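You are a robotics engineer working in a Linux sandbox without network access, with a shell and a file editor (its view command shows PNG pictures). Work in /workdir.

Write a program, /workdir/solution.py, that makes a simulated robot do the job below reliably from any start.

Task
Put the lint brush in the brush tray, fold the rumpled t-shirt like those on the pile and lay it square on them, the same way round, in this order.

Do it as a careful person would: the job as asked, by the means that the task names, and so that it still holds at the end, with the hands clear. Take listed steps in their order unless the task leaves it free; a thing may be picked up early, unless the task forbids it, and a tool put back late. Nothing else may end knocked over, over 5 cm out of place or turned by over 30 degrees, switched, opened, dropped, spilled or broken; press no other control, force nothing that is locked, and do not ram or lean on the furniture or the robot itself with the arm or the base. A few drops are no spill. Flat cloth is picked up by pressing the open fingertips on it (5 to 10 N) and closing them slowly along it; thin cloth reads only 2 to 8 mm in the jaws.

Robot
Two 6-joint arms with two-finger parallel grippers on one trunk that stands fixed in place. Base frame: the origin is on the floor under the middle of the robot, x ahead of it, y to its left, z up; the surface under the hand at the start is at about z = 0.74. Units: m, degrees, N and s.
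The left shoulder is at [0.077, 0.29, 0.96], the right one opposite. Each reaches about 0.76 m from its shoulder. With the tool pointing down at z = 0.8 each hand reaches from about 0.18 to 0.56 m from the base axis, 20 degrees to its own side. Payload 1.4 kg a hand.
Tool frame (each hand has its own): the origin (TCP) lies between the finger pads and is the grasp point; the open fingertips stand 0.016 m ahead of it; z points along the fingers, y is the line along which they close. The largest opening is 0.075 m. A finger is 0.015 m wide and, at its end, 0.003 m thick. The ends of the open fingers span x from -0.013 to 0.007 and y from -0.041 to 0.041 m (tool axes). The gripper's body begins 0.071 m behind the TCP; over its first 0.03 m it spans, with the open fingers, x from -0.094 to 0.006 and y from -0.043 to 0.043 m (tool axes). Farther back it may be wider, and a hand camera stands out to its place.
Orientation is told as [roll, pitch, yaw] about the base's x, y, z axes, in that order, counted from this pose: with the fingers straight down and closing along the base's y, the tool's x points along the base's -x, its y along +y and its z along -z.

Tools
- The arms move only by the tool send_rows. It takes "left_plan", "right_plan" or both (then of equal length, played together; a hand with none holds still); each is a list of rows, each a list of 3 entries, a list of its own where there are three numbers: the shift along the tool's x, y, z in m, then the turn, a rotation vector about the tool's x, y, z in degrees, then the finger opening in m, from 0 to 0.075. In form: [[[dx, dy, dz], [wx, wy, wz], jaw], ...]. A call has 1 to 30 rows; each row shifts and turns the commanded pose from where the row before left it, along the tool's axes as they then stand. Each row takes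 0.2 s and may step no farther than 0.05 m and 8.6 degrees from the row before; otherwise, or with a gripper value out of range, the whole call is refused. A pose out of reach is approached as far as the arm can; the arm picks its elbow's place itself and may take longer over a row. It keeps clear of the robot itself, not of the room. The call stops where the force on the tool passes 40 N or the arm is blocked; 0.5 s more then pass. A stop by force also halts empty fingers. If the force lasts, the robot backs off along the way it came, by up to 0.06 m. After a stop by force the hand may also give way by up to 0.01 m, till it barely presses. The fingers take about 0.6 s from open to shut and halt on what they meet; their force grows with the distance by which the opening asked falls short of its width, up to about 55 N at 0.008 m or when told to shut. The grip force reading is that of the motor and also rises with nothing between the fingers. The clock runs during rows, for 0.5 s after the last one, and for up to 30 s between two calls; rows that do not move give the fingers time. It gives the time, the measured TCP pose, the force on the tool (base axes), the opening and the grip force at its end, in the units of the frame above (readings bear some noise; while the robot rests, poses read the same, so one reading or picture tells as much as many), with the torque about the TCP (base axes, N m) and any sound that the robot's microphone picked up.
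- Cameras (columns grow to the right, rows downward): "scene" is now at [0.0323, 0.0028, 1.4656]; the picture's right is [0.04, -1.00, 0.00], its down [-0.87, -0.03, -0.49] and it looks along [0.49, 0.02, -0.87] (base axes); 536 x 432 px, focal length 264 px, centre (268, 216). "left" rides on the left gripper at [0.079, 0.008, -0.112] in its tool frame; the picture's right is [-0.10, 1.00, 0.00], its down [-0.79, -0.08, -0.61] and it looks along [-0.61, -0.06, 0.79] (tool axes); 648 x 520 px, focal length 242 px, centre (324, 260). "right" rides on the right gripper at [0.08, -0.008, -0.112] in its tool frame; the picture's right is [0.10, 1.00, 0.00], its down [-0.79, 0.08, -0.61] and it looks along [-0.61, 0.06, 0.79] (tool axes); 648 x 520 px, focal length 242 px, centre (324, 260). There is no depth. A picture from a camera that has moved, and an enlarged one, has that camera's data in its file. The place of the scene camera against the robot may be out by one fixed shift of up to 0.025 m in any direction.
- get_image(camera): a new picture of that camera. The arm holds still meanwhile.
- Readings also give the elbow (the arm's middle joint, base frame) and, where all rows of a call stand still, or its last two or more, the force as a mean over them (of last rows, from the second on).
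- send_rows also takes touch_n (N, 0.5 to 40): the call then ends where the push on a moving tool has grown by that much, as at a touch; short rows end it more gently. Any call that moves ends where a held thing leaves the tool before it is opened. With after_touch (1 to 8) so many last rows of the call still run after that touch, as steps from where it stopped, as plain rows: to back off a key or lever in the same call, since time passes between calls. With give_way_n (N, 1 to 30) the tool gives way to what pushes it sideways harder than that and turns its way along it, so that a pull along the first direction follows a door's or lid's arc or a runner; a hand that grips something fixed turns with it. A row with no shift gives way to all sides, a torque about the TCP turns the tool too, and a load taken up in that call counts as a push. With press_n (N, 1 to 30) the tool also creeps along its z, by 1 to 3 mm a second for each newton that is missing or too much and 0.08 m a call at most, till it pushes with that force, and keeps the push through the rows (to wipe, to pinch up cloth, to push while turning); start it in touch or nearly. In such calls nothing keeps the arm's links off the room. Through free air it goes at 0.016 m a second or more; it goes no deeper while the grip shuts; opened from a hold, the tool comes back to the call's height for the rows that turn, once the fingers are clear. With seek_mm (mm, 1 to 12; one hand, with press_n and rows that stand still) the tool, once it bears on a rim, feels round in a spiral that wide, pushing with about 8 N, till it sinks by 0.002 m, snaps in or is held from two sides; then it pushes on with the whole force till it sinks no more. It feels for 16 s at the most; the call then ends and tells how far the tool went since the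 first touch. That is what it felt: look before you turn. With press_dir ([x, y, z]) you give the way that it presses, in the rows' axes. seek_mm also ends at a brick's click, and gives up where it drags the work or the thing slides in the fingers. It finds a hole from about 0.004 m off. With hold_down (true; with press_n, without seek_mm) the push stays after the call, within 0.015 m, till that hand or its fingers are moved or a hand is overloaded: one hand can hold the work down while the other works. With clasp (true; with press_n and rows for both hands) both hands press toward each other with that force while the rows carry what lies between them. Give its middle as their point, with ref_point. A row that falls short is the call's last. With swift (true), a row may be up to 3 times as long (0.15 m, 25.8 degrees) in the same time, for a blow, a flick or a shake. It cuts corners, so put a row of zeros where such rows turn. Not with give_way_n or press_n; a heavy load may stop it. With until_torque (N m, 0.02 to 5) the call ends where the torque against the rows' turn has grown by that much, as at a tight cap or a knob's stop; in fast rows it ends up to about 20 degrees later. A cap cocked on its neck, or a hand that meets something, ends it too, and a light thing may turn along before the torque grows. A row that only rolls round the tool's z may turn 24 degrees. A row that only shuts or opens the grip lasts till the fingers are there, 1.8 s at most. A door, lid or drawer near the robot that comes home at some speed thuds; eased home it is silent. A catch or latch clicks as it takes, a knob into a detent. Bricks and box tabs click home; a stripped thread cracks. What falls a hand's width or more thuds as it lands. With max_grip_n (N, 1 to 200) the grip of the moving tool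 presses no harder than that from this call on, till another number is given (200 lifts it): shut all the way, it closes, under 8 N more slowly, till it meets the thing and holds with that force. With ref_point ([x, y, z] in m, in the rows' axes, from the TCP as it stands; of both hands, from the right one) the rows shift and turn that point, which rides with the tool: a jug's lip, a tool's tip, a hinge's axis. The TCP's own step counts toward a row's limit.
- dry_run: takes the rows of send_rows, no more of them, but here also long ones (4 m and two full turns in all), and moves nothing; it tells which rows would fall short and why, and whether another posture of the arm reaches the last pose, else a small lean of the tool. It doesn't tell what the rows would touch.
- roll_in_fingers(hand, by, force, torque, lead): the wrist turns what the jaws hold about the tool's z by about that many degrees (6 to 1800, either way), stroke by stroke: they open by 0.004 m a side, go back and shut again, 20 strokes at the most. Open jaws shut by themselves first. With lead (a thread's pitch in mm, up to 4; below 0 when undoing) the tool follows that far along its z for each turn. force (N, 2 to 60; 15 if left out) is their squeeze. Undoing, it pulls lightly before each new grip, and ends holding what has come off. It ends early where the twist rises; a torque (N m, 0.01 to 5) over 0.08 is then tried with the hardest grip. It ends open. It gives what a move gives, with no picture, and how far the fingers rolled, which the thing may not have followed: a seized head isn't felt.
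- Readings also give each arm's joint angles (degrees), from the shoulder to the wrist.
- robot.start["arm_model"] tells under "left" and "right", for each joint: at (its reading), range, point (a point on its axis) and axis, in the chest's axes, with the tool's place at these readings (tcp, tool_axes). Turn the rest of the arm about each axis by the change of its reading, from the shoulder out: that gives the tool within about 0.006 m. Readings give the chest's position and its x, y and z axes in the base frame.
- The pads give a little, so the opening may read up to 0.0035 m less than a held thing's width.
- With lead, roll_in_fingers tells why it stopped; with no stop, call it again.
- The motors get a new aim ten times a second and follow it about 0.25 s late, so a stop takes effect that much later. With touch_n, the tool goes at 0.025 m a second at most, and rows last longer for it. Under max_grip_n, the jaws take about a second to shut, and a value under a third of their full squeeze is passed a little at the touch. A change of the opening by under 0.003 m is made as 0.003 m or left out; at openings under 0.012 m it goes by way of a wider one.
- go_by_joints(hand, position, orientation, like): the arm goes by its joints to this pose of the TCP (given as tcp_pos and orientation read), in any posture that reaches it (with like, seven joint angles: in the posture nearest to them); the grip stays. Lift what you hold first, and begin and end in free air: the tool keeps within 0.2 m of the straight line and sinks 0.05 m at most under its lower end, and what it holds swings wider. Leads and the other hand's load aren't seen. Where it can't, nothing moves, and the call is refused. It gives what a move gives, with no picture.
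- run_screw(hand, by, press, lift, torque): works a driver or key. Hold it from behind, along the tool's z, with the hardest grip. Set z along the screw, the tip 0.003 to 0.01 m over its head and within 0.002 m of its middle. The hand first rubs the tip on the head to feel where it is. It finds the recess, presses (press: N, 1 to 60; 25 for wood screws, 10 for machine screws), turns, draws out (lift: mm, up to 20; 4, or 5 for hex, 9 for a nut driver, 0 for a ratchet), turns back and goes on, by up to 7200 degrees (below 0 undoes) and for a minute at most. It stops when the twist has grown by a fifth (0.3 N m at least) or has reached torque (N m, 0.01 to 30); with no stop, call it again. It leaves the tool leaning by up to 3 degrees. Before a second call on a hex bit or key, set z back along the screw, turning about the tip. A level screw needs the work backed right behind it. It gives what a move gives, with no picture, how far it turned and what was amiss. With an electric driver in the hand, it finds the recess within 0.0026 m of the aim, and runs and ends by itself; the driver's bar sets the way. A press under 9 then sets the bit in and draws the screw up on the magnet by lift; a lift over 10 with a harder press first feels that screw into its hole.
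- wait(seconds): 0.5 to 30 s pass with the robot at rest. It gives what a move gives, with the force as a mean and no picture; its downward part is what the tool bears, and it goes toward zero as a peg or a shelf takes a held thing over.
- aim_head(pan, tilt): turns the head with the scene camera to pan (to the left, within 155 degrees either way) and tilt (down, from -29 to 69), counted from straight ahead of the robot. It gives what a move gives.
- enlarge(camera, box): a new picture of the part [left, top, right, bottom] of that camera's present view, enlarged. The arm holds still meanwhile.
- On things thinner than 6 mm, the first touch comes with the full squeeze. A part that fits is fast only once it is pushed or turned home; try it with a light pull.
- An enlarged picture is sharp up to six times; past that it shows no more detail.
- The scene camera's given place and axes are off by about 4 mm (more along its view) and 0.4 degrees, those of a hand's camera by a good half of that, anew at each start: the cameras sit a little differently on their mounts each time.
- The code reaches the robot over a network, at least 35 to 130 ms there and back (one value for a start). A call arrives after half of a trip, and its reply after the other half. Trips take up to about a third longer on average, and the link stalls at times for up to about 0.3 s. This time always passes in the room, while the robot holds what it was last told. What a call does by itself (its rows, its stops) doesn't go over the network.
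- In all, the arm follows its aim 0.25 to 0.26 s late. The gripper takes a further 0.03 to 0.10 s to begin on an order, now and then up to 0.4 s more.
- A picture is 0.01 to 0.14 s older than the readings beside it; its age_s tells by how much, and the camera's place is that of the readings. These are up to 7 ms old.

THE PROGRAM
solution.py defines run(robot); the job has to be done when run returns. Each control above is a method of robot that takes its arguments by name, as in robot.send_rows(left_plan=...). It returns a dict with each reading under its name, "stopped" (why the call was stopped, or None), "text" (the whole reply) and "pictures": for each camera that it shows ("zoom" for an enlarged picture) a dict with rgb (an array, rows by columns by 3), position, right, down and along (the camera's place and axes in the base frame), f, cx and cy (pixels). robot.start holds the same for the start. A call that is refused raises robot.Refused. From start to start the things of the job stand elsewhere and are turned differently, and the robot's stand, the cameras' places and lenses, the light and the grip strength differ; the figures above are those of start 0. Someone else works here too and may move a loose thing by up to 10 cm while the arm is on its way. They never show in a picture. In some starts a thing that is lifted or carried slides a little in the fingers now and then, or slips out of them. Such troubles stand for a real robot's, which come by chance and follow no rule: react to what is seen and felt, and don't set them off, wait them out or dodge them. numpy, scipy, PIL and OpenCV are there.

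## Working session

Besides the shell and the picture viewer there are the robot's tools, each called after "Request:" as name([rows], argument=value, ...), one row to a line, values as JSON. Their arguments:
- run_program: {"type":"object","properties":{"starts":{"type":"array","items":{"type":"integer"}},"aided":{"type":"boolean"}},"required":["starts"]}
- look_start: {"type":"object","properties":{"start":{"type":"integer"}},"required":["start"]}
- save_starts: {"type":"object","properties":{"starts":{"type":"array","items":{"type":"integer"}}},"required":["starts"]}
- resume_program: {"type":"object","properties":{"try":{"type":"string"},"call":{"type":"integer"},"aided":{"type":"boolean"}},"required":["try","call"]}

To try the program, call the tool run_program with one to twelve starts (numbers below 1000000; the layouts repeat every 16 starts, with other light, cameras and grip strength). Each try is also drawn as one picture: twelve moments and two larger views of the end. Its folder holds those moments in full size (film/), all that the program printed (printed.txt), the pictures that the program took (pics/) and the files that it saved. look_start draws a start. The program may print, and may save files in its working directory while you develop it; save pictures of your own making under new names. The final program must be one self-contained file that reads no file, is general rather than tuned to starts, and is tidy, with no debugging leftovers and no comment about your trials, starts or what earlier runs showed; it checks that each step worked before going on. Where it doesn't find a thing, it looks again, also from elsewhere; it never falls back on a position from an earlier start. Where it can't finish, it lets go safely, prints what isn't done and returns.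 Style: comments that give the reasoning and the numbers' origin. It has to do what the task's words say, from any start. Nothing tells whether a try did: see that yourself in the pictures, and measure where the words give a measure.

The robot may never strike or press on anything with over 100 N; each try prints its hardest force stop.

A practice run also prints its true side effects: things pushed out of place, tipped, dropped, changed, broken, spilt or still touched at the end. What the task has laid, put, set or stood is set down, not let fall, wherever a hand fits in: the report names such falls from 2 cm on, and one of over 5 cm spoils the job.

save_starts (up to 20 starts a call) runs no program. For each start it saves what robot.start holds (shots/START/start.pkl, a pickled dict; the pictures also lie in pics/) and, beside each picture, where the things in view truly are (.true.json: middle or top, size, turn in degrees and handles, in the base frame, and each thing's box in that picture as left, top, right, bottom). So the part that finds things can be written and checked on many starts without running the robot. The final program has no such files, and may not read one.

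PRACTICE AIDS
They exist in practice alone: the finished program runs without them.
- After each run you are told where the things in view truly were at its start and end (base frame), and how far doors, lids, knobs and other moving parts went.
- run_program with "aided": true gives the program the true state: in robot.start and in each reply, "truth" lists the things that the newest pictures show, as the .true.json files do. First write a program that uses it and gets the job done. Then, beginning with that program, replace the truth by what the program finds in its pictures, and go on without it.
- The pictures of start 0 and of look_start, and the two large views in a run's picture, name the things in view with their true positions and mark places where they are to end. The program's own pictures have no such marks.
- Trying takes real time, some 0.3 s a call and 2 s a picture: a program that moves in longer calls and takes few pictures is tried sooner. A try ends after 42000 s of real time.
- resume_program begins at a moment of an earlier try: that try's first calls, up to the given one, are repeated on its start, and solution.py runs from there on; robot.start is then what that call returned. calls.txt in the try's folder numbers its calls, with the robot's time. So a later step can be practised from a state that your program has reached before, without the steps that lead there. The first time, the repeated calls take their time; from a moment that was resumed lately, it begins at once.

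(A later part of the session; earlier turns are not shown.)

```bash
cd /workdir; cat dev/core.py dev/motion.py
```

```text
import cv2
import numpy as np
from scipy.spatial.transform import Rotation

HANDS = ("left", "right")
TABLE = 0.74
TIP = 0.016
DOWN = np.diag([-1.0, 1.0, -1.0])
UP = np.array([0.0, 0.0, 1.0])


class Trouble(Exception):
    pass


def unit(v):
    v = np.asarray(v, float)
    return v / np.linalg.norm(v)


def heading(deg):
    return np.array([np.cos(np.radians(deg)), np.sin(np.radians(deg))])


def bearing(v):
    return float(np.degrees(np.arctan2(v[1], v[0])))


def wrap(deg, period=360.0):
    return (deg + period / 2) % period - period / 2


def at(xy, z):
    return np.array([xy[0], xy[1], z], float)


def spin(rotvec):
    return cv2.Rodrigues(np.asarray(rotvec, float))[0]


def tilt(lean, toward):
    """The turn that swings downward fingers by so many degrees toward a bearing."""
    dx, dy = heading(toward)
    return spin(np.radians(lean) * np.array([dy, -dx, 0.0]))


def attitude(yaw, lean=0.0, toward=0.0):
    """Fingers down, turned by yaw, then leaned so that they point toward a bearing."""
    return tilt(lean, toward) @ spin(np.radians(yaw) * UP) @ DOWN


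class Reach:
    """Closed-form joint angles of one arm, with its sizes taken from the robot's arm model."""

    def __init__(self, model, chest):
        point = np.array(model["point"]) + chest
        axes = np.array(model["tool_axes"]).T
        self.base = point[0, :2]
        self.shoulder = np.array([np.linalg.norm(point[1, :2] - self.base), point[1, 2]])
        self.upper = np.linalg.norm(point[3] - point[1])
        self.fore = np.linalg.norm(point[4] - point[3])
        wrist = point[6] + axes[:, 2] * ((point[5] - point[6]) @ axes[:, 2])
        self.neck = np.linalg.norm(wrist - point[4])
        self.tool = axes.T @ (np.array(model["tcp"]) + chest - wrist)
        self.limit = np.array(model["range"])[4:]
        self.bend0 = model["at"][4] - wrap(self._slope(point[4] - point[3]) - self._slope(wrist - point[4], point[4] - point[3]))

    @staticmethod
    def _slope(v, outward=None):
        outward = unit((v if outward is None else outward)[:2])
        return bearing([v[:2] @ outward, v[2]])

    def solve(self, p, R):
        """Stretch left in the arm (m) and the three wrist angles."""
        wrist = p - R @ self.tool
        out = at(unit(wrist[:2] - self.base), 0)
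        side = np.cross(UP, out)
        z = R[:, 2]
        u = unit([z @ out, z[2]])
        v = np.array([np.linalg.norm(wrist[:2] - self.base), wrist[2]]) - self.neck * u - self.shoulder
        d = np.linalg.norm(v)
        cos = (d * d + self.fore ** 2 - self.upper ** 2) / (2 * d * self.fore)
        fore = bearing(v) - np.degrees(np.arccos(np.clip(cos, -1, 1)))
        bend = wrap(fore - bearing(u) + self.bend0)
        swing = 90 + np.degrees(np.arcsin(np.clip(z @ side, -1, 1)))
        axis5 = -u[1] * out + u[0] * UP
        roll = np.degrees(np.arctan2(axis5 @ R[:, 1], -axis5 @ R[:, 0]))
        return self.upper + self.fore - d, np.array([bend, swing, roll]), d

    def slack(self, tip, R):
        """Stretch left in the arm with the fingertips at this pose; below zero it is out of reach."""
        slack, q, d = self.solve(tip - TIP * R[:, 2], R)
        inside = d > 0.13 and np.all(q > self.limit[:, 0] + 4) and np.all(q < self.limit[:, 1] - 4)
        return slack if inside else -1.0

    def toward(self, p):
        return bearing(p[:2] - self.base)

    def leaned(self, tip, R, lean):
        return self.unwound(tip, tilt(lean, self.toward(tip)) @ R)

    def unwound(self, tip, R):
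        """The attitude, rolled back as far as the wrist's last joint needs it."""
        for _ in range(3):
            roll = self.solve(tip - TIP * R[:, 2], R)[1][2]
            excess = roll - np.clip(roll, self.limit[2, 0] + 7, self.limit[2, 1] - 7)
            if not excess:
                break
            R = R @ spin(-np.radians(excess) * UP)
        return R

    def lean(self, tip, R):
        """Least outward lean that reaches the pose with stretch to spare, else the best one."""
        spare = np.clip(0.012 + 0.3 * (tip[2] - 0.82), 0.012, 0.045)
        best = -1.0, 0
        for lean in range(0, 121, 3):
            slack = self.slack(tip, self.leaned(tip, R, lean))
            if slack >= spare:
                return lean
            if slack > best[0] + 0.001:
                best = slack, lean
        return best[1]


# The hand as balls (x, y, z from the fingertips, radius): its camera, the gripper's body and the two ends of its rail.
HAND = np.array([[0.088, 0, -0.137, 0.026], [-0.018, 0, -0.066, 0.056], [-0.077, 0.03, -0.078, 0.033], [-0.077, -0.03, -0.078, 0.033]])
PLATFORM = np.array([0.152, 0.87])


def room(tip, R):
    """How far the hand stays from the platform that the arms stand on."""
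    gap = np.maximum((tip + HAND[:, :3] @ R.T)[:, ::2] - PLATFORM, 0)
    return np.min(np.linalg.norm(gap, axis=1) - HAND[:, 3])


def project(pic, points):
    d = np.asarray(points, float) - pic["position"]
    depth = d @ pic["along"]
    return np.stack([pic["cx"] + pic["f"] * (d @ pic["right"]) / depth,
                     pic["cy"] + pic["f"] * (d @ pic["down"]) / depth], -1)


class Plan:
    """The scene picture redrawn as seen from straight above, for things at height z."""
    CELL = 0.002

    def __init__(self, pic, z, area):
        self.pic, self.z, self.area = pic, z, area
        x0, x1, y0, y1 = area
        self.origin = np.array([x1, y1])
        rows, cols = np.mgrid[:round((x1 - x0) / self.CELL), :round((y1 - y0) / self.CELL)]
        self.xy = self.origin - self.CELL * np.stack([rows, cols], -1)
        uv = project(pic, np.dstack([self.xy, np.full(rows.shape, z)])).astype(np.float32) - 0.5
        h, w = pic["rgb"].shape[:2]
        self.seen = (uv[..., 0] >= 0) & (uv[..., 0] <= w - 1) & (uv[..., 1] >= 0) & (uv[..., 1] <= h - 1)
        self.rgb = cv2.remap(np.ascontiguousarray(pic["rgb"]), uv[..., 0], uv[..., 1], cv2.INTER_LINEAR)
        rgb = cv2.GaussianBlur(self.rgb.astype(np.float32), (0, 0), 0.8) + 4
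        grey = rgb.mean(-1)
        table = np.median(rgb[self.seen & (grey >= np.percentile(grey[self.seen], 70))], axis=0)
        r, g, b = np.moveaxis(np.log(rgb / table), -1, 0)
        self.light = np.exp((r + g + b) / 3)
        self.blueness = b - r
        self.redness = r - (g + b) / 2
        self.blue = self.seen & (b - r > 0.28) & (b - g > 0.03)
        self.red = self.seen & (self.redness > 0.55)

    def cell(self, xy):
        return (self.origin - np.asarray(xy)[..., :2]) / self.CELL

    def lift(self, xy, z):
        """Where a point drawn at xy really is if it lies at height z."""
        eye = np.asarray(self.pic["position"])
        return eye[:2] + (np.asarray(xy) - eye[:2]) * (eye[2] - z) / (eye[2] - self.z)


def disc(radius):
    n = 2 * round(radius / Plan.CELL) + 1
    return cv2.getStructuringElement(cv2.MORPH_ELLIPSE, (n, n))


def opened(mask, radius):
    return cv2.morphologyEx(mask.astype(np.uint8), cv2.MORPH_OPEN, disc(radius)) > 0


def closed(mask, radius):
    return cv2.morphologyEx(mask.astype(np.uint8), cv2.MORPH_CLOSE, disc(radius)) > 0


def grown(mask, radius):
    return cv2.dilate(mask.astype(np.uint8), disc(radius)) > 0


def blobs(mask, least):
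    n, labels, stats, _ = cv2.connectedComponentsWithStats(mask.astype(np.uint8))
    order = np.argsort(-stats[1:, cv2.CC_STAT_AREA]) + 1
    return [labels == i for i in order if stats[i, cv2.CC_STAT_AREA] * Plan.CELL ** 2 >= least]


def filled(mask):
    contours, _ = cv2.findContours(mask.astype(np.uint8), cv2.RETR_EXTERNAL, cv2.CHAIN_APPROX_NONE)
    return cv2.drawContours(np.zeros(mask.shape, np.uint8), contours, -1, 1, -1) > 0


def box_of(points):
    """Middle, bearing of the long side, length and width of the tightest rectangle."""
    middle, (a, b), angle = cv2.minAreaRect((points * 1000).astype(np.float32))
    if a < b:
        a, b, angle = b, a, angle + 90
    return np.array(middle) / 1000, wrap(angle, 180), a / 1000, b / 1000


BRUSH_TOP = 0.025
PAD_LENGTH = 0.091
PAD_TO_MIDDLE = 0.044


def find_pad(plan):
    """Middle, bearing and length of the brush's red pad, as drawn in the plan."""
    for pad in blobs(opened(plan.red, 0.004), 0.0008):
        centre, yaw, length, width = box_of(plan.xy[pad])
        if 0.06 < length < 0.16 and width < 0.085:
            return centre, yaw, length
    return None


def find_brush(plan):
    """Middle of the brush and the bearing from its handle to its head."""
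    dark = plan.seen & (plan.light < 0.3) & ~plan.blue & ~plan.red
    pad = find_pad(plan)
    if pad:
        centre, yaw = plan.lift(pad[0], TABLE + BRUSH_TOP), pad[1]
        rel = plan.lift(plan.xy[dark], TABLE + BRUSH_TOP / 2) - centre
        along, beside = rel @ heading(yaw), np.abs(rel @ heading(yaw + 90))
        handle = along[(np.abs(along) > 0.06) & (np.abs(along) < 0.14) & (beside < 0.018)]
        if len(handle) > 60:
            yaw = wrap(yaw + 180) if np.median(handle) > 0 else yaw
            return centre - PAD_TO_MIDDLE * heading(yaw), yaw
    # Pad down or on its side the brush is a dark bar, wider at the head.
    for blob in blobs(opened(closed(dark | plan.red, 0.004), 0.005), 0.003):
        points = plan.lift(plan.xy[blob], TABLE + BRUSH_TOP / 2)
        middle, yaw, length, width = box_of(points)
        if 0.16 < length < 0.23 and 0.025 < width < 0.075:
            return middle, yaw if (points.mean(0) - middle) @ heading(yaw) > 0 else wrap(yaw + 180)
    return None


TRAY_RIM = 0.024


def find_tray(plan):
    """Middle, bearing, length and width of the shallow grey tray."""
    around = cv2.GaussianBlur(cv2.dilate(cv2.medianBlur(plan.light, 5), np.ones((71, 71), np.uint8)), (0, 0), 10)
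    dull = plan.seen & (plan.light < 0.72 * around) & ~grown(plan.blue, 0.004)
    for blob in blobs(opened(filled(closed(dull, 0.004)), 0.012), 0.015):
        middle, yaw, length, width = box_of(plan.lift(plan.xy[blob], TABLE + TRAY_RIM / 2))
        full = blob.sum() * Plan.CELL ** 2 / (length * width)
        if 0.2 < length < 0.34 and 0.08 < width < 0.18 and full > 0.8 and abs(np.median(plan.redness[blob])) < 0.4:
            return middle, yaw, length, width
    return None
from core import *

OPEN = 0.075
WORK = (0.18, 0.94, -0.66, 0.49)
LEFTMOST = 0.457


class Grip:
    """A pinch astride an edge: one finger lands on the table, the other on the cloth."""

    def __init__(self, edge, inward, yaw, deep=0.012, opening=0.052, dip=0, lean=0, sweep=0.0, least=0.001):
        self.edge, self.inward, self.xy, self.sweep = edge, inward, edge + deep * inward, sweep * inward
        self.yaw, self.opening, self.dip, self.lean, self.least = yaw, opening, dip, lean, least

    def deepen(self):
        self.xy, self.sweep, self.opening = self.xy + 0.007 * self.inward, self.sweep + 0.007 * self.inward, min(self.opening + 0.012, OPEN)

    def rest(self, spot):
        """The way that the hand still has to go inward while it closes."""
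        return self.inward * max((self.xy + self.shift - spot) @ self.inward, 0.001) if np.any(self.sweep) else self.sweep

    def spot(self, shift, R):
        """Where the hand goes and how wide it opens: next to the wall or the platform it stays back and opens wider."""
        xy = self.xy + shift - self.sweep
        if xy[1] + self.opening / 2 > LEFTMOST:
            return np.array([xy[0], LEFTMOST - self.opening / 2]), self.opening
        while xy[0] < 0.228 or room(at(xy, TABLE - 0.015), R) < 0.014:
            xy = xy + [0.001, 0]
        return xy, min(self.opening + 2 * max((xy - self.xy - shift + self.sweep) @ self.inward, 0), OPEN)


class Body:
    """The robot, moved by fingertip poses in the base frame."""

    def __init__(self, robot):
        self.robot = robot
        self.now = robot.start
        self.reach = {h: Reach(robot.start["arm_model"][h], robot.start["chest position"]) for h in HANDS}
        self.aim = {h: self.pose(h) for h in HANDS}
        self.jaw = {h: min(OPEN, self.width(h)) for h in HANDS}
        self.shifts = [np.zeros(2)]
        self.touch = {}

    def pose(self, hand):
        R = Rotation.from_euler("xyz", self.now[hand + "_orientation"], degrees=True).as_matrix() @ DOWN
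        return np.array(self.now[hand + "_tcp_pos"]) + TIP * R[:, 2], R

    def offset(self):
        """What the hands' cameras have found so far of the scene camera's error."""
        return np.median(self.shifts, axis=0)

    def width(self, hand):
        return self.now[hand + "_width"]

    def play(self, tracks, **options):
        count = len(next(iter(tracks.values())))
        for first in range(0, count, 30):
            plans = {}
            for hand, track in tracks.items():
                p, R = self.aim[hand]
                rows = []
                for p2, R2, jaw in track[first:first + 30]:
                    shift = R.T @ (p2 - p - TIP * (R2[:, 2] - R[:, 2]))
                    turn = Rotation.from_matrix(R.T @ R2).as_rotvec(degrees=True)
                    rows.append([shift.tolist(), turn.tolist(), float(np.clip(jaw, 0, OPEN))])
                    p, R = p2, R2
                plans[hand + "_plan"] = rows
            self.now = self.robot.send_rows(**plans, **options)
            arrived = not self.now["stopped"]
            for hand, track in tracks.items():
                p, R, self.jaw[hand] = track[first:first + 30][-1]
                short = any(key.startswith(hand) and "out of reach" in key for key in self.now)
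                self.aim[hand] = self.pose(hand) if self.now["stopped"] or short else (p, R)
                arrived = arrived and np.linalg.norm(self.aim[hand][0] - p) < 0.02 and not (short and "press_n" in options)
            if not arrived:
                return False
        return True

    def tracks(self, ways, step):
        """Rows through each hand's waypoints (position, attitude, jaw; None keeps the value)."""
        last = {h: (*self.aim[h], self.jaw[h]) for h in ways}
        tracks = {h: [] for h in ways}
        for k in range(len(next(iter(ways.values())))):
            goal = {h: [old if new is None else new for new, old in zip(ways[h][k], last[h])] for h in ways}
            spins = {h: Rotation.from_matrix(last[h][1].T @ goal[h][1]).as_rotvec() for h in ways}
            size = step[k] if isinstance(step, list) else step
            n = max(max(np.linalg.norm(goal[h][0] - last[h][0]) / size, np.degrees(np.linalg.norm(spins[h])) / 8.4) for h in ways)
            n = max(1, int(np.ceil(n - 1e-6)))
            for h in ways:
                p, R, jaw = last[h]
                tracks[h] += [(p + (goal[h][0] - p) * s, R @ spin(spins[h] * s), jaw + (goal[h][2] - jaw) * s)
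                              for s in np.arange(1, n + 1) / n]
                last[h] = tracks[h][-1]
        return tracks

    def go(self, ways, step=0.045, rest=0, **options):
        """Move through waypoints, leaning the fingers outward wherever the reach asks for it."""
        tracks = self.tracks({h: way if isinstance(way, list) else [way] for h, way in ways.items()}, step)
        for h, track in tracks.items():
            reach = self.reach[h]
            leans = np.array([reach.lean(p, R) for p, R, _ in track])
            rows = np.arange(len(track))
            leans = (leans - 5 * np.abs(rows[:, None] - rows)).max(1)
            tracks[h] = [(p, reach.leaned(p, R, lean), jaw) for (p, R, jaw), lean in zip(track, leans)]
        return self.play({h: track + track[-1:] * rest for h, track in self.tracks(tracks, 0.047).items()}, **options)

    def must(self, ways, **how):
        if not self.go(ways, **how):
            raise Trouble(self.now["stopped"] or "a pose was out of reach")

    def settle(self, goals, within=0.003, tries=3):
        """The soft joints stop short of the aim; shift the aim by what is missing."""
        for _ in range(tries):
            miss = {h: goal - self.pose(h)[0] for h, goal in goals.items()}
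            miss = {h: m for h, m in miss.items() if np.abs(m).max() >= within}
            if not miss or not self.play({h: [(self.aim[h][0] + np.clip(0.8 * m, -0.015, 0.015), self.aim[h][1], self.jaw[h])] for h, m in miss.items()}):
                break

    def jaws(self, hands, openings, **options):
        return self.play({h: [(*self.aim[h], jaw) for jaw in openings] for h in hands}, **options)

    def park(self, hands=HANDS):
        homes = {"left": (np.array([0.2, 0.33, 1.005]), attitude(0, 15), OPEN),
                 "right": (np.array([0.18, -0.48, 0.985]), attitude(-50, 10, -50), OPEN)}
        self.go({h: [(homes[h][0] + [0.1, 0, -0.02], *homes[h][1:]), homes[h]] for h in hands})

    def give_up_hold(self):
        """Lower whatever is still held, let go and draw both hands back."""
        holding = [h for h in HANDS if self.jaw[h] < 0.005 and self.width(h) > 0.001]
        if holding:
            self.go({h: (at(np.maximum(self.aim[h][0][:2], [0.27, -1]), TABLE + 0.012), None, None) for h in holding}, step=0.02)
        self.jaws(HANDS, [0.045])
        low = [h for h in HANDS if self.aim[h][0][2] < 0.9]
        if low:
            self.go({h: (at(np.maximum(self.aim[h][0][:2], [0.27, -1]), 0.91), None, None) for h in low})
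        for h in sorted(HANDS, key=lambda h: abs(self.aim[h][0][1] - self.reach[h].base[1])):
            self.park([h])

    def face_table(self):
        self.now = self.robot.aim_head(pan=-3, tilt=57)
        self.view = self.robot.get_image(camera="scene")["pictures"]["scene"]

    def look(self, area=WORK):
        """Plan of the table from an enlarged scene picture that just covers it."""
        corners = [(x, y, TABLE) for x in area[:2] for y in area[2:]]
        uv = project(self.view, corners)
        h, w = self.view["rgb"].shape[:2]
        box = np.r_[np.clip(uv.min(0) - 4, 0, [w, h]), np.clip(uv.max(0) + 4, 0, [w, h])]
        pic = self.robot.enlarge(camera="scene", box=[int(v) for v in box])["pictures"]["zoom"]
        return Plan(dict(pic, position=pic["position"] + np.array([0.004, 0.001, -0.013])), TABLE + 0.005, area)

    def glance(self, hand, xy, z=TABLE + 0.005, size=0.12):
        pic = self.robot.get_image(camera=hand)["pictures"][hand]
        return Plan(pic, z, (xy[0] - size, xy[0] + size, xy[1] - size, xy[1] + size))

    def level(self, hand, xy, grip, surface=TABLE):
        """An attitude that reaches the spot and leans only about the closing line, but for the outer finger's dip."""
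        reach = self.reach[hand]
        outward = 1 if abs(wrap(grip.yaw - reach.toward(xy))) < 90 else -1
        options = [reach.unwound(at(xy, surface), tilt(grip.dip, bearing(grip.inward)) @ attitude(grip.yaw, outward * lean, grip.yaw)) for lean in sorted(range(grip.lean or -30, 43, 2), key=abs)]
        score = [min(reach.slack(at(xy, surface + 0.05), R) - 0.014, reach.slack(at(xy, surface), R) - 0.008,
                     room(at(xy, surface - 0.015), R) - 0.012, 0) for R in options]
        return options[int(np.argmax(score))]

    def hover(self, grips, z=TABLE + 0.045):
        """Bring the hands over their spots, well clear of the platform that the arms stand on."""
        ways = {}
        for h, (xy, R, opening) in grips.items():
            p = self.aim[h][0]
            ways[h] = [(np.array([max(p[0], 0.3, xy[0] - 0.05), p[1], min(p[2], 0.95)]), None, opening),
                       (np.array([max(xy[0] - 0.01, 0.25), xy[1] + 0.13 * (self.reach[h].base[1] - xy[1]), z + 0.05]), R, None), (at(xy, z), R, None)]
        self.must(ways)

    def pinch(self, spots, surface=TABLE, force=6, openings={}, sweeps={}):
        """Press the hovering, open fingertips on the cloth and close them."""
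        above = {}
        for h, xy in spots.items():
            R = self.aim[h][1]
            above[h] = at(xy - 0.025 * R[:2, 2], surface + 0.022 + abs(R[2, 1]) * self.jaw[h] / 2 + max(0.013 * R[2, 0], 0))
        self.play(self.tracks({h: [(above[h] + self.aim[h][0] - self.pose(h)[0], None, openings.get(h))] for h in spots}, 0.03))
        self.settle(above, tries=2)
        self.play(self.tracks({h: [(self.aim[h][0] - 0.024 * UP, None, None)] for h in spots}, 0.013))
        miss = {}
        for h, xy in spots.items():
            miss[h] = 1.4 * self.astray(h, xy, 0.014)
            if room(self.aim[h][0] + miss[h] - 0.02 * UP, self.aim[h][1]) < 0.012 and miss[h][0] < 0:
                del miss[h]
        goals = {h: spots[h] + sweep for h, sweep in sweeps.items() if np.any(sweep)}
        self.press_shut(list(spots), force, miss=miss, goals=goals)

    def astray(self, hand, xy, most):
        """What the fingertips lack to a spot, along the line on which they close."""
        p, R = self.pose(hand)
        line = unit(at(R[:2, 1], 0))
        return line * np.clip((at(xy, 0) - p) @ line, -most, most)

    def press_shut(self, hands, force, lift=0.07, miss={}, goals={}):
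        """Press the open fingertips down, close them slowly and lift."""
        down = unit(sum(-self.aim[h][1][2] for h in hands))
        press = dict(press_n=force, press_dir=down.tolist(), max_grip_n=35)

        def close(rows, shifts, **how):
            """Each row: the part of the sideways shift made, and the part of the way to a gap of 14 mm (above 1: shut)."""
            tracks = {}
            for h in hands:
                (p, R), wide = self.aim[h], self.jaw[h] - 0.014
                # The lower finger of a dipped hand would rise off the table as it closes: the hand sinks by as much.
                tracks[h] = [(p + shift * shifts.get(h, 0) - (0.0002 * (i + 1) + shut * wide / 2 * abs(R[2, 1])) * UP, R, 0 if shut > 1 else self.jaw[h] - shut * wide)
                             for i, (shift, shut) in enumerate(rows)]
            if self.play(tracks, **how):
                return True
            self.jaw.update({h: min(self.width(h), OPEN) for h in hands})
            return False

        still, shut = [(0, 0)] * 4, [(1, 1.1)] * 3
        if goals:
            # The finger on the table sticks and would draw the hand off the cloth: close by thirds and steer against it.
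            first = {h: self.pose(h)[0][:2] for h in goals}
            lead = {h: miss.get(h, 0) + 0.01 * at(unit(goals[h] - first[h]), 0) + self.astray(h, goals[h], 0.03) / 3 for h in goals}
            close(still + [(0.5, 0), (1, 0.12), (1, 0.33)], {**miss, **lead}, **press)
            for part, rest in ((0.67, 0.5), (1, 1)):
                close([(0.7, 0.1 * rest), (1, 0.5 * rest), (1, rest)], {h: 1.5 * self.astray(h, first[h] + part * (goals[h] - first[h]), 0.014) for h in goals})
            done = close(shut, {})
        else:
            done = close(still + [(0.55, 0.375), (1, 0.69), (1, 1)] + shut, miss, **press)
        # Cloth that gives between the fingers can end the call early, as if it had been lost: press again and finish.
        for _ in range(2):
            done = done or close(still[1:] + [(0, 1)] + shut, {}, **press)
        self.touch.update({h: self.pose(h)[0] for h in hands})
        self.play(self.tracks({h: [(self.aim[h][0] + lift * UP, None, 0)] for h in hands}, 0.035))
        low = [h for h in hands if self.pose(h)[0][2] < self.touch[h][2] + 0.012]
        if low:
            self.play({h: [(self.aim[h][0] + 0.03 * UP, self.aim[h][1], 0)] for h in low})
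        for h in hands:
            p, R = self.aim[h]
            crept = R @ down
            self.aim[h] = p + crept * (self.pose(h)[0][2] + 0.003 - p[2]) / crept[2], R

    def release(self, sweeps, opening=0.025):
        """Open, brush the edge that stood in the jaws flat by the given sweep, and draw back."""
        ways = {}
        for h, sweep in sweeps.items():
            p, R = self.aim[h]
            away = unit(UP - R[:, 2])
            swept = p + at(sweep, 0.002)
            if min(room(swept + s * away, R) for s in (0.04, 0.09)) < 0.015:
                away = UP
            ways[h] = [(p + 0.0005 * UP, R, opening), (p + 0.001 * UP, R, opening), (swept, R, opening),
                       (swept + 0.04 * away, R, opening), (swept + 0.09 * away, R, opening)]
        self.go(ways, step=[0.02, 0.02, 0.012, 0.02, 0.045])
```

```bash
cd /workdir; cat dev/fold.py; cat dev/dbg.py; cat /tmp/tr.py
```

```text
from cloth import *


def fold_far(body, pile, lay, hem_width=0.275, grip_out=0.178, short=0.03, end_lean=28, rise=0.7):
    edge = lay.side.edge
    neck = (lay.collar - lay.point) @ lay.across
    # The fold runs from the shoulder, as far from the collar's middle as the near fold is, to the hem.
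    point = lay.collar + (np.clip(neck + 0.124, 0.243, 0.258) - neck) * lay.across
    axis = unit(lay.point + ((lay.side.corner - lay.point) @ lay.axis) * lay.axis + hem_width * lay.across - point)
    across = np.array([axis[1], -axis[0]])
    corner = edge[np.argmax(edge @ (across + axis))]
    top = walk(edge, int(np.argmax(edge @ (across - 0.5 * axis))), int(np.argmax(edge @ -axis)))
    top = top[np.linalg.norm(top - top[0], axis=1) > 0.025]
    sleeve = top[np.argmin(np.abs((top - point) @ across - grip_out))]
    body.robot.log('far', point.round(3), round(bearing(axis), 1), 'neck', round(neck, 3), 'corner', corner, sleeve)
    turned = min(bearing(lay.side.across), 3)
    grips = {"left": Grip(corner - 0.008 * across, heading(turned - 108), turned - 18, 0.008, 0.045),
             "right": Grip(sleeve, heading(turned + 120), turned + 30, 0.008, 0.044)}
    spots = take(body, lay.plan, pile, grips)
    beyond = {h: (g.xy - point) @ across - {"left": 0.0, "right": 0.027}[h] for h, g in grips.items()}

    def place(h, part, z, more=0.0):
        """part: 1 at the grip, 0 over the fold, -1 at the mirrored grip."""
        lean = np.interp(part, [-1, 1], [end_lean, 20])
        yaw = grips[h].yaw * np.clip(part, -0.4, 1)
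        return at(spots[h] + ((part - 1) * beyond[h] - more) * across, TABLE + z), tilt(lean, 0) @ attitude(yaw), None

    body.must({h: [place(h, 0.55, 0.02 + 0.6 * rise * b), place(h, 0, 0.015 + rise * b), place(h, -0.5, 0.02 + 0.5 * rise * b), place(h, -1, 0.04, -short)] for h, b in beyond.items()}, step=0.025)
    now = body.look()
    fold, direction = side_line(now, shirt_mask(now, pile.mask), np.linspace(0.0, 0.26, 20), 1)
    wide = {h: (fold + direction * ((g.xy - fold) @ axis) - point) @ across for h, g in grips.items()}
    body.robot.log('held', {h: round(w, 4) for h, w in wide.items()})
    more = {h: np.clip(2 * (w - {"left": 0.0, "right": 0.012}[h]), 0.0, 0.06) - short for h, w in wide.items()}
    body.must({h: [place(h, -1, 0.03, more[h] - 0.004), place(h, -1, 0.012, more[h])] for h in HANDS}, step=0.015)
    body.release({h: -0.015 * across for h in HANDS})
    body.park()


def corners_of(plan, mask, end):
    """A strip's near and far corners at one end (-1: right, 1: left), and its direction."""
    edge, near, far, axis, across = strip_of(plan, mask)
    return edge, axis, across, [ends_of_line(plan, mask, line[0] + inset * across, line[1])[end > 0] - inset * across for line, inset in ((near, 0.018), (far, -0.018))]


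class Pair:
    """Both hands on opposite side edges of the cloth, a fixed span apart."""

    def __init__(self, body, span):
        self.body, self.span = body, span
        self.lead = {h: np.zeros(3) for h in HANDS}

    def move(self, stops, step, exact=False):
        """stops: middle, height, bearing from the left hand to the right one, and the two attitudes."""
        ways = {h: [(at(xy + side * self.span / 2 * heading(turn), z) + self.lead[h], attitudes[k], None) for xy, z, turn, *attitudes in stops]
                for k, (h, side) in enumerate((("left", -1), ("right", 1)))}
        body = self.body
        body.must(ways, step=step)
        if exact:
            # The taut cloth may hold the hands short of the span; that part of their lag is left alone.
            goals = {h: ways[h][-1][0] - self.lead[h] for h in HANDS}
            line = unit(goals["right"] - goals["left"])
            short = line * max(self.span - (body.pose("right")[0] - body.pose("left")[0]) @ line, 0) / 2
            body.settle({"left": goals["left"] + short, "right": goals["right"] - short}, tries=2)
            self.lead = {h: 0.7 * (body.aim[h][0] - goals[h]) for h in HANDS}


def near_corner(plan):
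    """The hem's corner next to the robot, which the arms never hide."""
    points = plan.xy[opened(plan.blue, 0.004)]
    x, y = points[np.argmax(points @ [-1, 1])]
    return np.array([points[np.abs(points[:, 1] - y + 0.03) < 0.006, 0].min(), points[np.abs(points[:, 0] - x - 0.025) < 0.006, 1].max()])


def fold_collar(body, pile, fold_y=-0.228, size=0.36, below=0.02, deep=0.02):
    plan = body.look()
    mask = shirt_mask(plan, pile.mask)
    edge, axis, across, (near, far) = corners_of(plan, mask, -1)
    turned = bearing(across)
    middle = (near + far) / 2
    middle = middle + max(below, pile.edge[:, 1].max() + 0.04 - middle[1]) * axis
    sides = ends_of_line(plan, mask, middle, across)
    length, tips = (ends_of_line(plan, mask, middle, axis)[1] - middle) @ axis, middle @ axis - (edge @ axis).min()
    hem = np.mean(corners_of(plan, mask, 1)[3], axis=0)
    ends = ends_of_line(plan, mask, hem - 0.035 * axis, across)
    from_corner, wide = np.mean(ends, axis=0) + 0.035 * axis - near_corner(plan), np.linalg.norm(ends[1] - ends[0])
    body.robot.log('strip', round(turned, 1), near, far, sides, 'length', round(length, 3), 'tips', round(tips, 3))
    grips = {"left": Grip(sides[0], heading(turned + 25), turned - 65, deep, 0.054, dip=4, sweep=deep - 0.011, least=0.002),
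             "right": Grip(sides[1], heading(turned + 155), turned + 65, deep, 0.054, dip=1, sweep=deep - 0.011, least=0.002)}
    take(body, plan, pile, {"left": grips["left"]})
    body.must({"left": (None, tilt(48, -105) @ attitude(-65), None)})
    take(body, plan, pile, {"right": grips["right"]})
    pair = Pair(body, (body.touch["right"] - body.touch["left"])[:2] @ across + 0.016)
    base = (body.touch["left"] + body.touch["right"])[:2] / 2

    def go(stops, step, exact=False):
        turn = bearing(axis) - 90
        pair.move([(base + (y - base[1]) * axis, TABLE + z, turn, attitude(turn + left[0], *left[1:]), attitude(turn + right[0], right[1], right[2])) for y, z, left, right in stops], step, exact)

    upper = size - tips - 0.012
    hem_y = fold_y + length + tips - size - 0.018
    high, poses = 0.42, ((-46, 64, -66), (48, 50, 46))
    go([(fold_y + 0.02, 0.12, (-60, 50, -95), (60, 10, 20)), (fold_y + 0.012, high, *poses)], 0.035)
    for attempt in range(3):
        body.settle({h: at(body.pose(h)[0], TABLE + high) for h in HANDS}, tries=1)
        seen = near_corner(body.look()) + from_corner
        body.robot.log('top', round(high, 3), 'hem', round(hem_y, 3), seen, wide)
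        if seen[1] - hem_y < 0.012 or attempt == 2:
            break
        high = min(high + 0.7 * (seen[1] - hem_y), 0.52)
        go([(fold_y + 0.012, high, *poses)], 0.02)
    fold_y += seen[1] - hem_y + body.offset()[1]
    base = base + (fold_y - base[1]) * axis
    axis = unit(seen + body.offset() + (grips["left"].got - grips["right"].got) / 2 * across - base)
    end = fold_y + upper - 0.005
    go([(fold_y, upper + 0.06, *poses), (fold_y + 0.005, upper + 0.015, *poses), (fold_y + 0.5 * upper, 0.04 + 0.55 * upper, (-40, 30, -45), (40, 28, 40))], 0.03)
    body.look()
    go([(end - 0.045, 0.095, (-35, 15, -45), (35, 15, 40))], 0.025)
    body.look()
    go([(end - 0.015, 0.06, (45, 20, -100), (25, 20, 40)), (end, 0.04, (62, 15, -100), (-58, 20, 50))], 0.02, True)
    body.look()
    body.play(body.tracks({h: [(body.aim[h][0] - 0.02 * UP, None, None)] for h in HANDS}, 0.013))
    body.release({"left": 0.016 * heading(turned + 145), "right": 0.016 * heading(turned + 35)})
    body.park()
    body.look((0.18, 0.6, -0.3, 0.2))
    return seen, wide, axis


def hanging(body):
    """How far the middle line of the hanging packet is to the left of the hands' middle, under the hands and at the fold."""
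    middle = (body.pose("left")[0] + body.pose("right")[0]) / 2
    pic = body.look((0.3, 0.8, -0.33, 0.33)).pic
    # The same picture with x and z swapped, so that the plan is drawn in the upright plane of the packet's face.
    swapped = {key: np.array(pic[key])[::-1] for key in ("position", "right", "down", "along")}
    face = Plan({**pic, **swapped}, middle[0] - body.offset()[0] - 0.025, (TABLE, middle[2] - 0.07, -0.22, 0.22))
    mask = blobs(opened(closed(face.blue, 0.012), 0.008), 0.01)[0]
    bottom = np.percentile(face.xy[mask][:, 0], 2)
    heights = np.linspace(bottom + 0.03, middle[2] - 0.08, 15)
    sides = np.array([ends_of_line(face, mask, z * X, Y) for z in heights])[..., 1]
    line = np.polyfit(heights, sides.mean(1) + body.offset()[1] - middle[1], 1)
    body.robot.log('hang', middle.round(3), 'drop', round(middle[2] - bottom, 3), sides[::7].round(3).tolist(), np.polyval(line, [middle[2], bottom]).round(3))
    return np.clip(np.polyval(line, [middle[2], bottom]), -0.04, 0.04)


def stack(body, pile, hem, wide, axis, beyond=0.038, force=13, least_deep=0.03):
    plan = body.look()
    plan = Plan(plan.pic, TABLE + 0.012, plan.area)
    mask = shirt_mask(plan, pile.mask)
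    edge = outline(plan, mask)
    across = np.array([axis[1], -axis[0]])
    turned = bearing(across)
    sides = ends_of_line(plan, mask, hem - beyond * axis, across)
    up = (edge - sides[0]) @ axis
    hang, band = -np.percentile(up, 8), up.max()
    body.robot.log('packet', round(turned, 1), sides, 'hang', round(hang, 3), 'band', round(band, 3), 'wide', np.ptp(edge @ across).round(3), find_print(plan, mask, TABLE + 0.025))
    grips = {}
    for h, side, inward, dip, lean in zip(HANDS, sides, (heading(-20), heading(174)), (12, 9), (32, 24)):
        deep = np.clip(abs((side - hem) @ across) - wide / 2 + 0.022, least_deep, 0.05)
        grips[h] = Grip(side - deep * (inward @ axis) * axis, inward, wrap(bearing(inward), 180) + 90, deep, deep + 0.029, dip, lean, deep / 2 + 0.006, 0.0034)
    take(body, plan, pile, grips, force=force)
    pair = Pair(body, (body.touch["right"] - body.touch["left"])[:2] @ across + 0.012)
    mid = (body.touch["left"] + body.touch["right"])[:2] / 2
    high = PILE_TOP + hang + 0.04

    def go(stops, step, exact=False):
        pair.move([(xy, z, turn, attitude(*l), attitude(*r)) for xy, z, turn, l, r in stops], step, exact)

    go([(mid - 0.025 * axis, 0.85, turned, (62, 0, 0), (90, 40, 90)), (mid - 0.06 * axis + 0.02 * across, 0.95, turned - 5, (35, 20, 0), (85, 50, 90))], 0.03)
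    body.look()
    go([(mid - 0.07 * axis + 0.02 * across, 1.05, turned - 25, (10, 45, -30), (65, 55, 80)), (np.array([0.37, 0.0]), high, -90, (-25, 58, -60), (25, 55, 60))], 0.03, True)
    top, bottom = hanging(body)
    ahead = heading(wrap(pile.yaw, 180))
    left = np.array([-ahead[1], ahead[0]])
    last = bearing(ahead) - 90
    end = pile.middle + body.offset() + (hang - band) / 2 * ahead - top * left
    start = end - (hang - 0.016) * ahead + (top - bottom) * left
    body.robot.log('carry', pair.span, start, end)
    go([(np.array([0.37, -0.14]), high, -90, (-40, 72, -80), (15, 50, 50)), (np.array([0.33, -0.27]), high, -90, (-40, 72, -90), (0, 35, 0)), (start, high, last, (-35, 72, -90), (-10, 30, -30))], 0.03, True)
    body.robot.get_image(camera="scene")
    go([(start, high - 0.04, last, (-35, 72, -90), (-10, 30, -30)), (start + 0.2 * (end - start), high - 0.08, last, (-30, 70, -85), (-5, 30, -10)),
        (end - 0.05 * ahead, PILE_TOP + 0.11, last, (-43, 59, -74), (5, 35, 20)), (end - 0.005 * ahead, PILE_TOP + 0.05, last, (-37, 58, -72), (10, 35, 35))], 0.025, True)
    go([(end, PILE_TOP + 0.025, last, (-32, 58, -72), (10, 30, 50))], 0.015)
    body.look((0.16, 0.62, -0.6, -0.2))
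    body.release({"left": 0.02 * left, "right": -0.02 * left}, opening=0.03)
    body.go({"left": (np.array([0.35, -0.08, 0.93]), attitude(-30), None), "right": (np.array([0.35, -0.52, 0.96]), attitude(-30), None)})
    body.park()
import sys,time,pickle,json,numpy as np
class Spy:
    """logs every call to log.txt"""
    def __init__(s,robot):
        s._r=robot;s.Refused=robot.Refused;s.start=dict(robot.start);s.n=0;s.t0=time.time();s.truth=robot.start.get('truth')
        s.f=open('log.txt','w',buffering=1)
        if 'arm_model' not in s.start: s.start['arm_model']=pickle.load(open('/workdir/shots/0/start.pkl','rb'))['arm_model']
        s.body=None
    def log(s,*a): print(*a,file=s.f)
    def shirt(s):
        for t in s.truth or []:
            if t['name']=='cleanroom t-shirt': return t
    def __getattr__(s,name):
        fn=getattr(s._r,name)
        def call(**kw):
            r=fn(**kw);s.n+=1
            if r.get('truth'): s.truth=r['truth']
            o={k:(len(v) if 'plan' in k else v) for k,v in kw.items()}
            s.log(f'#{s.n} {name} {o} t={r.get("clock")} real={time.time()-s.t0:.0f}',*(['STOP',r['stopped']] if r.get('stopped') else []),*[f'!!{k}: {v}' for k,v in r.items() if 'reach' in k or 'sound' in k or 'short' in k])
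            if name=='send_rows':
                for h in('left','right'):
                    if h+'_plan' in kw: s.log('     ',h[0],r[h+'_tcp_pos'],r[h+'_orientation'],'F',r[h+'_wrist_force'],'w',r[h+'_width'],'g',r[h+'_gripper_force'])
            if name in('enlarge','get_image') and kw['camera']=='scene' and r.get('truth') and s.shirt():
                t=s.shirt();s.log('      shirt',t.get('own_corners'),'neck',t.get('neck'),'open',t.get('lies_open'),'top',t.get('top_z'),{k:v for k,v in t.items() if k not in('own_corners','neck','lies_open','top_z','corners','box','name','centre')})
            if name=='enlarge' and r.get('truth'): s.log('      things',[(t['name'][:10],t.get('centre') or t.get('top'),t.get('yaw'),t.get('tilt'),t.get('size')) for t in r['truth'] if t['name']!='cleanroom t-shirt'])
            return r
        return call
def which(robot):
    import os
    return int(os.getcwd().split('start')[-1].split('_')[0])
def state(body,tag):
    pickle.dump(dict(aim=body.aim,jaw=body.jaw,view=body.view,shifts=body.shifts,pile=getattr(body,"pile",None),n=body.robot.n),open(f'state_{tag}.pkl','wb'));body.robot.log('== state',tag,'after call',body.robot.n)
def restore(body,path):
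    d=pickle.load(open(path,'rb'));body.aim=d['aim'];body.jaw=d['jaw'];body.view=d["view"];body.shifts=d.get("shifts",[np.array([0,.003])]*3);body.pile=d["pile"]
import sys;sys.path.insert(0,'/workdir/dev')
from core import *
def roll(way,back=.17,c=.115,half=.125,head=-90):
    out=[]
    pts=np.concatenate([np.linspace(a,b,20,endpoint=False) for a,b in zip(way,way[1:])]+[[way[-1]]])
    for p,q in zip(pts,pts[1:]):
        r=back*heading(head)+half*heading(head+90);d=q-p
        w=(r[0]*d[1]-r[1]*d[0])/(r@r+c*c);v=d-w*np.array([-r[1],r[0]]);head+=np.degrees(w)
        out.append((q,head,q-2*half*heading(head+90),wrap(bearing(v)-head)))
    return out
ims=[]
for way in ([(.5,-.18),(.58,-.26),(.59,-.36),(.53,-.45),(.4,-.51),(.22,-.52)],[(.5,-.18),(.6,-.2),(.65,-.28),(.62,-.38),(.52,-.47),(.38,-.52),(.22,-.52)],[(.5,-.18),(.62,-.15),(.7,-.2),(.68,-.3),(.56,-.41),(.4,-.48),(.22,-.52)]):
    o=roll(np.array(way));im=np.full((380,480,3),255,np.uint8);P=lambda p:(int((.25-p[1])*500),int((.86-p[0])*500))
    cv2.rectangle(im,P((.18,-.256)),P((.54,-.54)),(255,0,0),2);cv2.rectangle(im,P((.62,-.23)),P((.73,-.48)),(99,99,99),2)
    for q,h,a,f in o[19::20]:
        print(q.round(2),round(h),a.round(2),round(f));u,s=heading(h),heading(h+90);k=[q+.04*u+.02*s,a+.04*u-.02*s,a-.32*u-.02*s,q-.32*u+.02*s]
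        cv2.polylines(im,[np.array([P(p) for p in k])],True,tuple(int(v) for v in np.random.randint(0,200,3)))
    print();ims.append(im)
cv2.imwrite('/workdir/view/a.png',np.hstack(ims))
```

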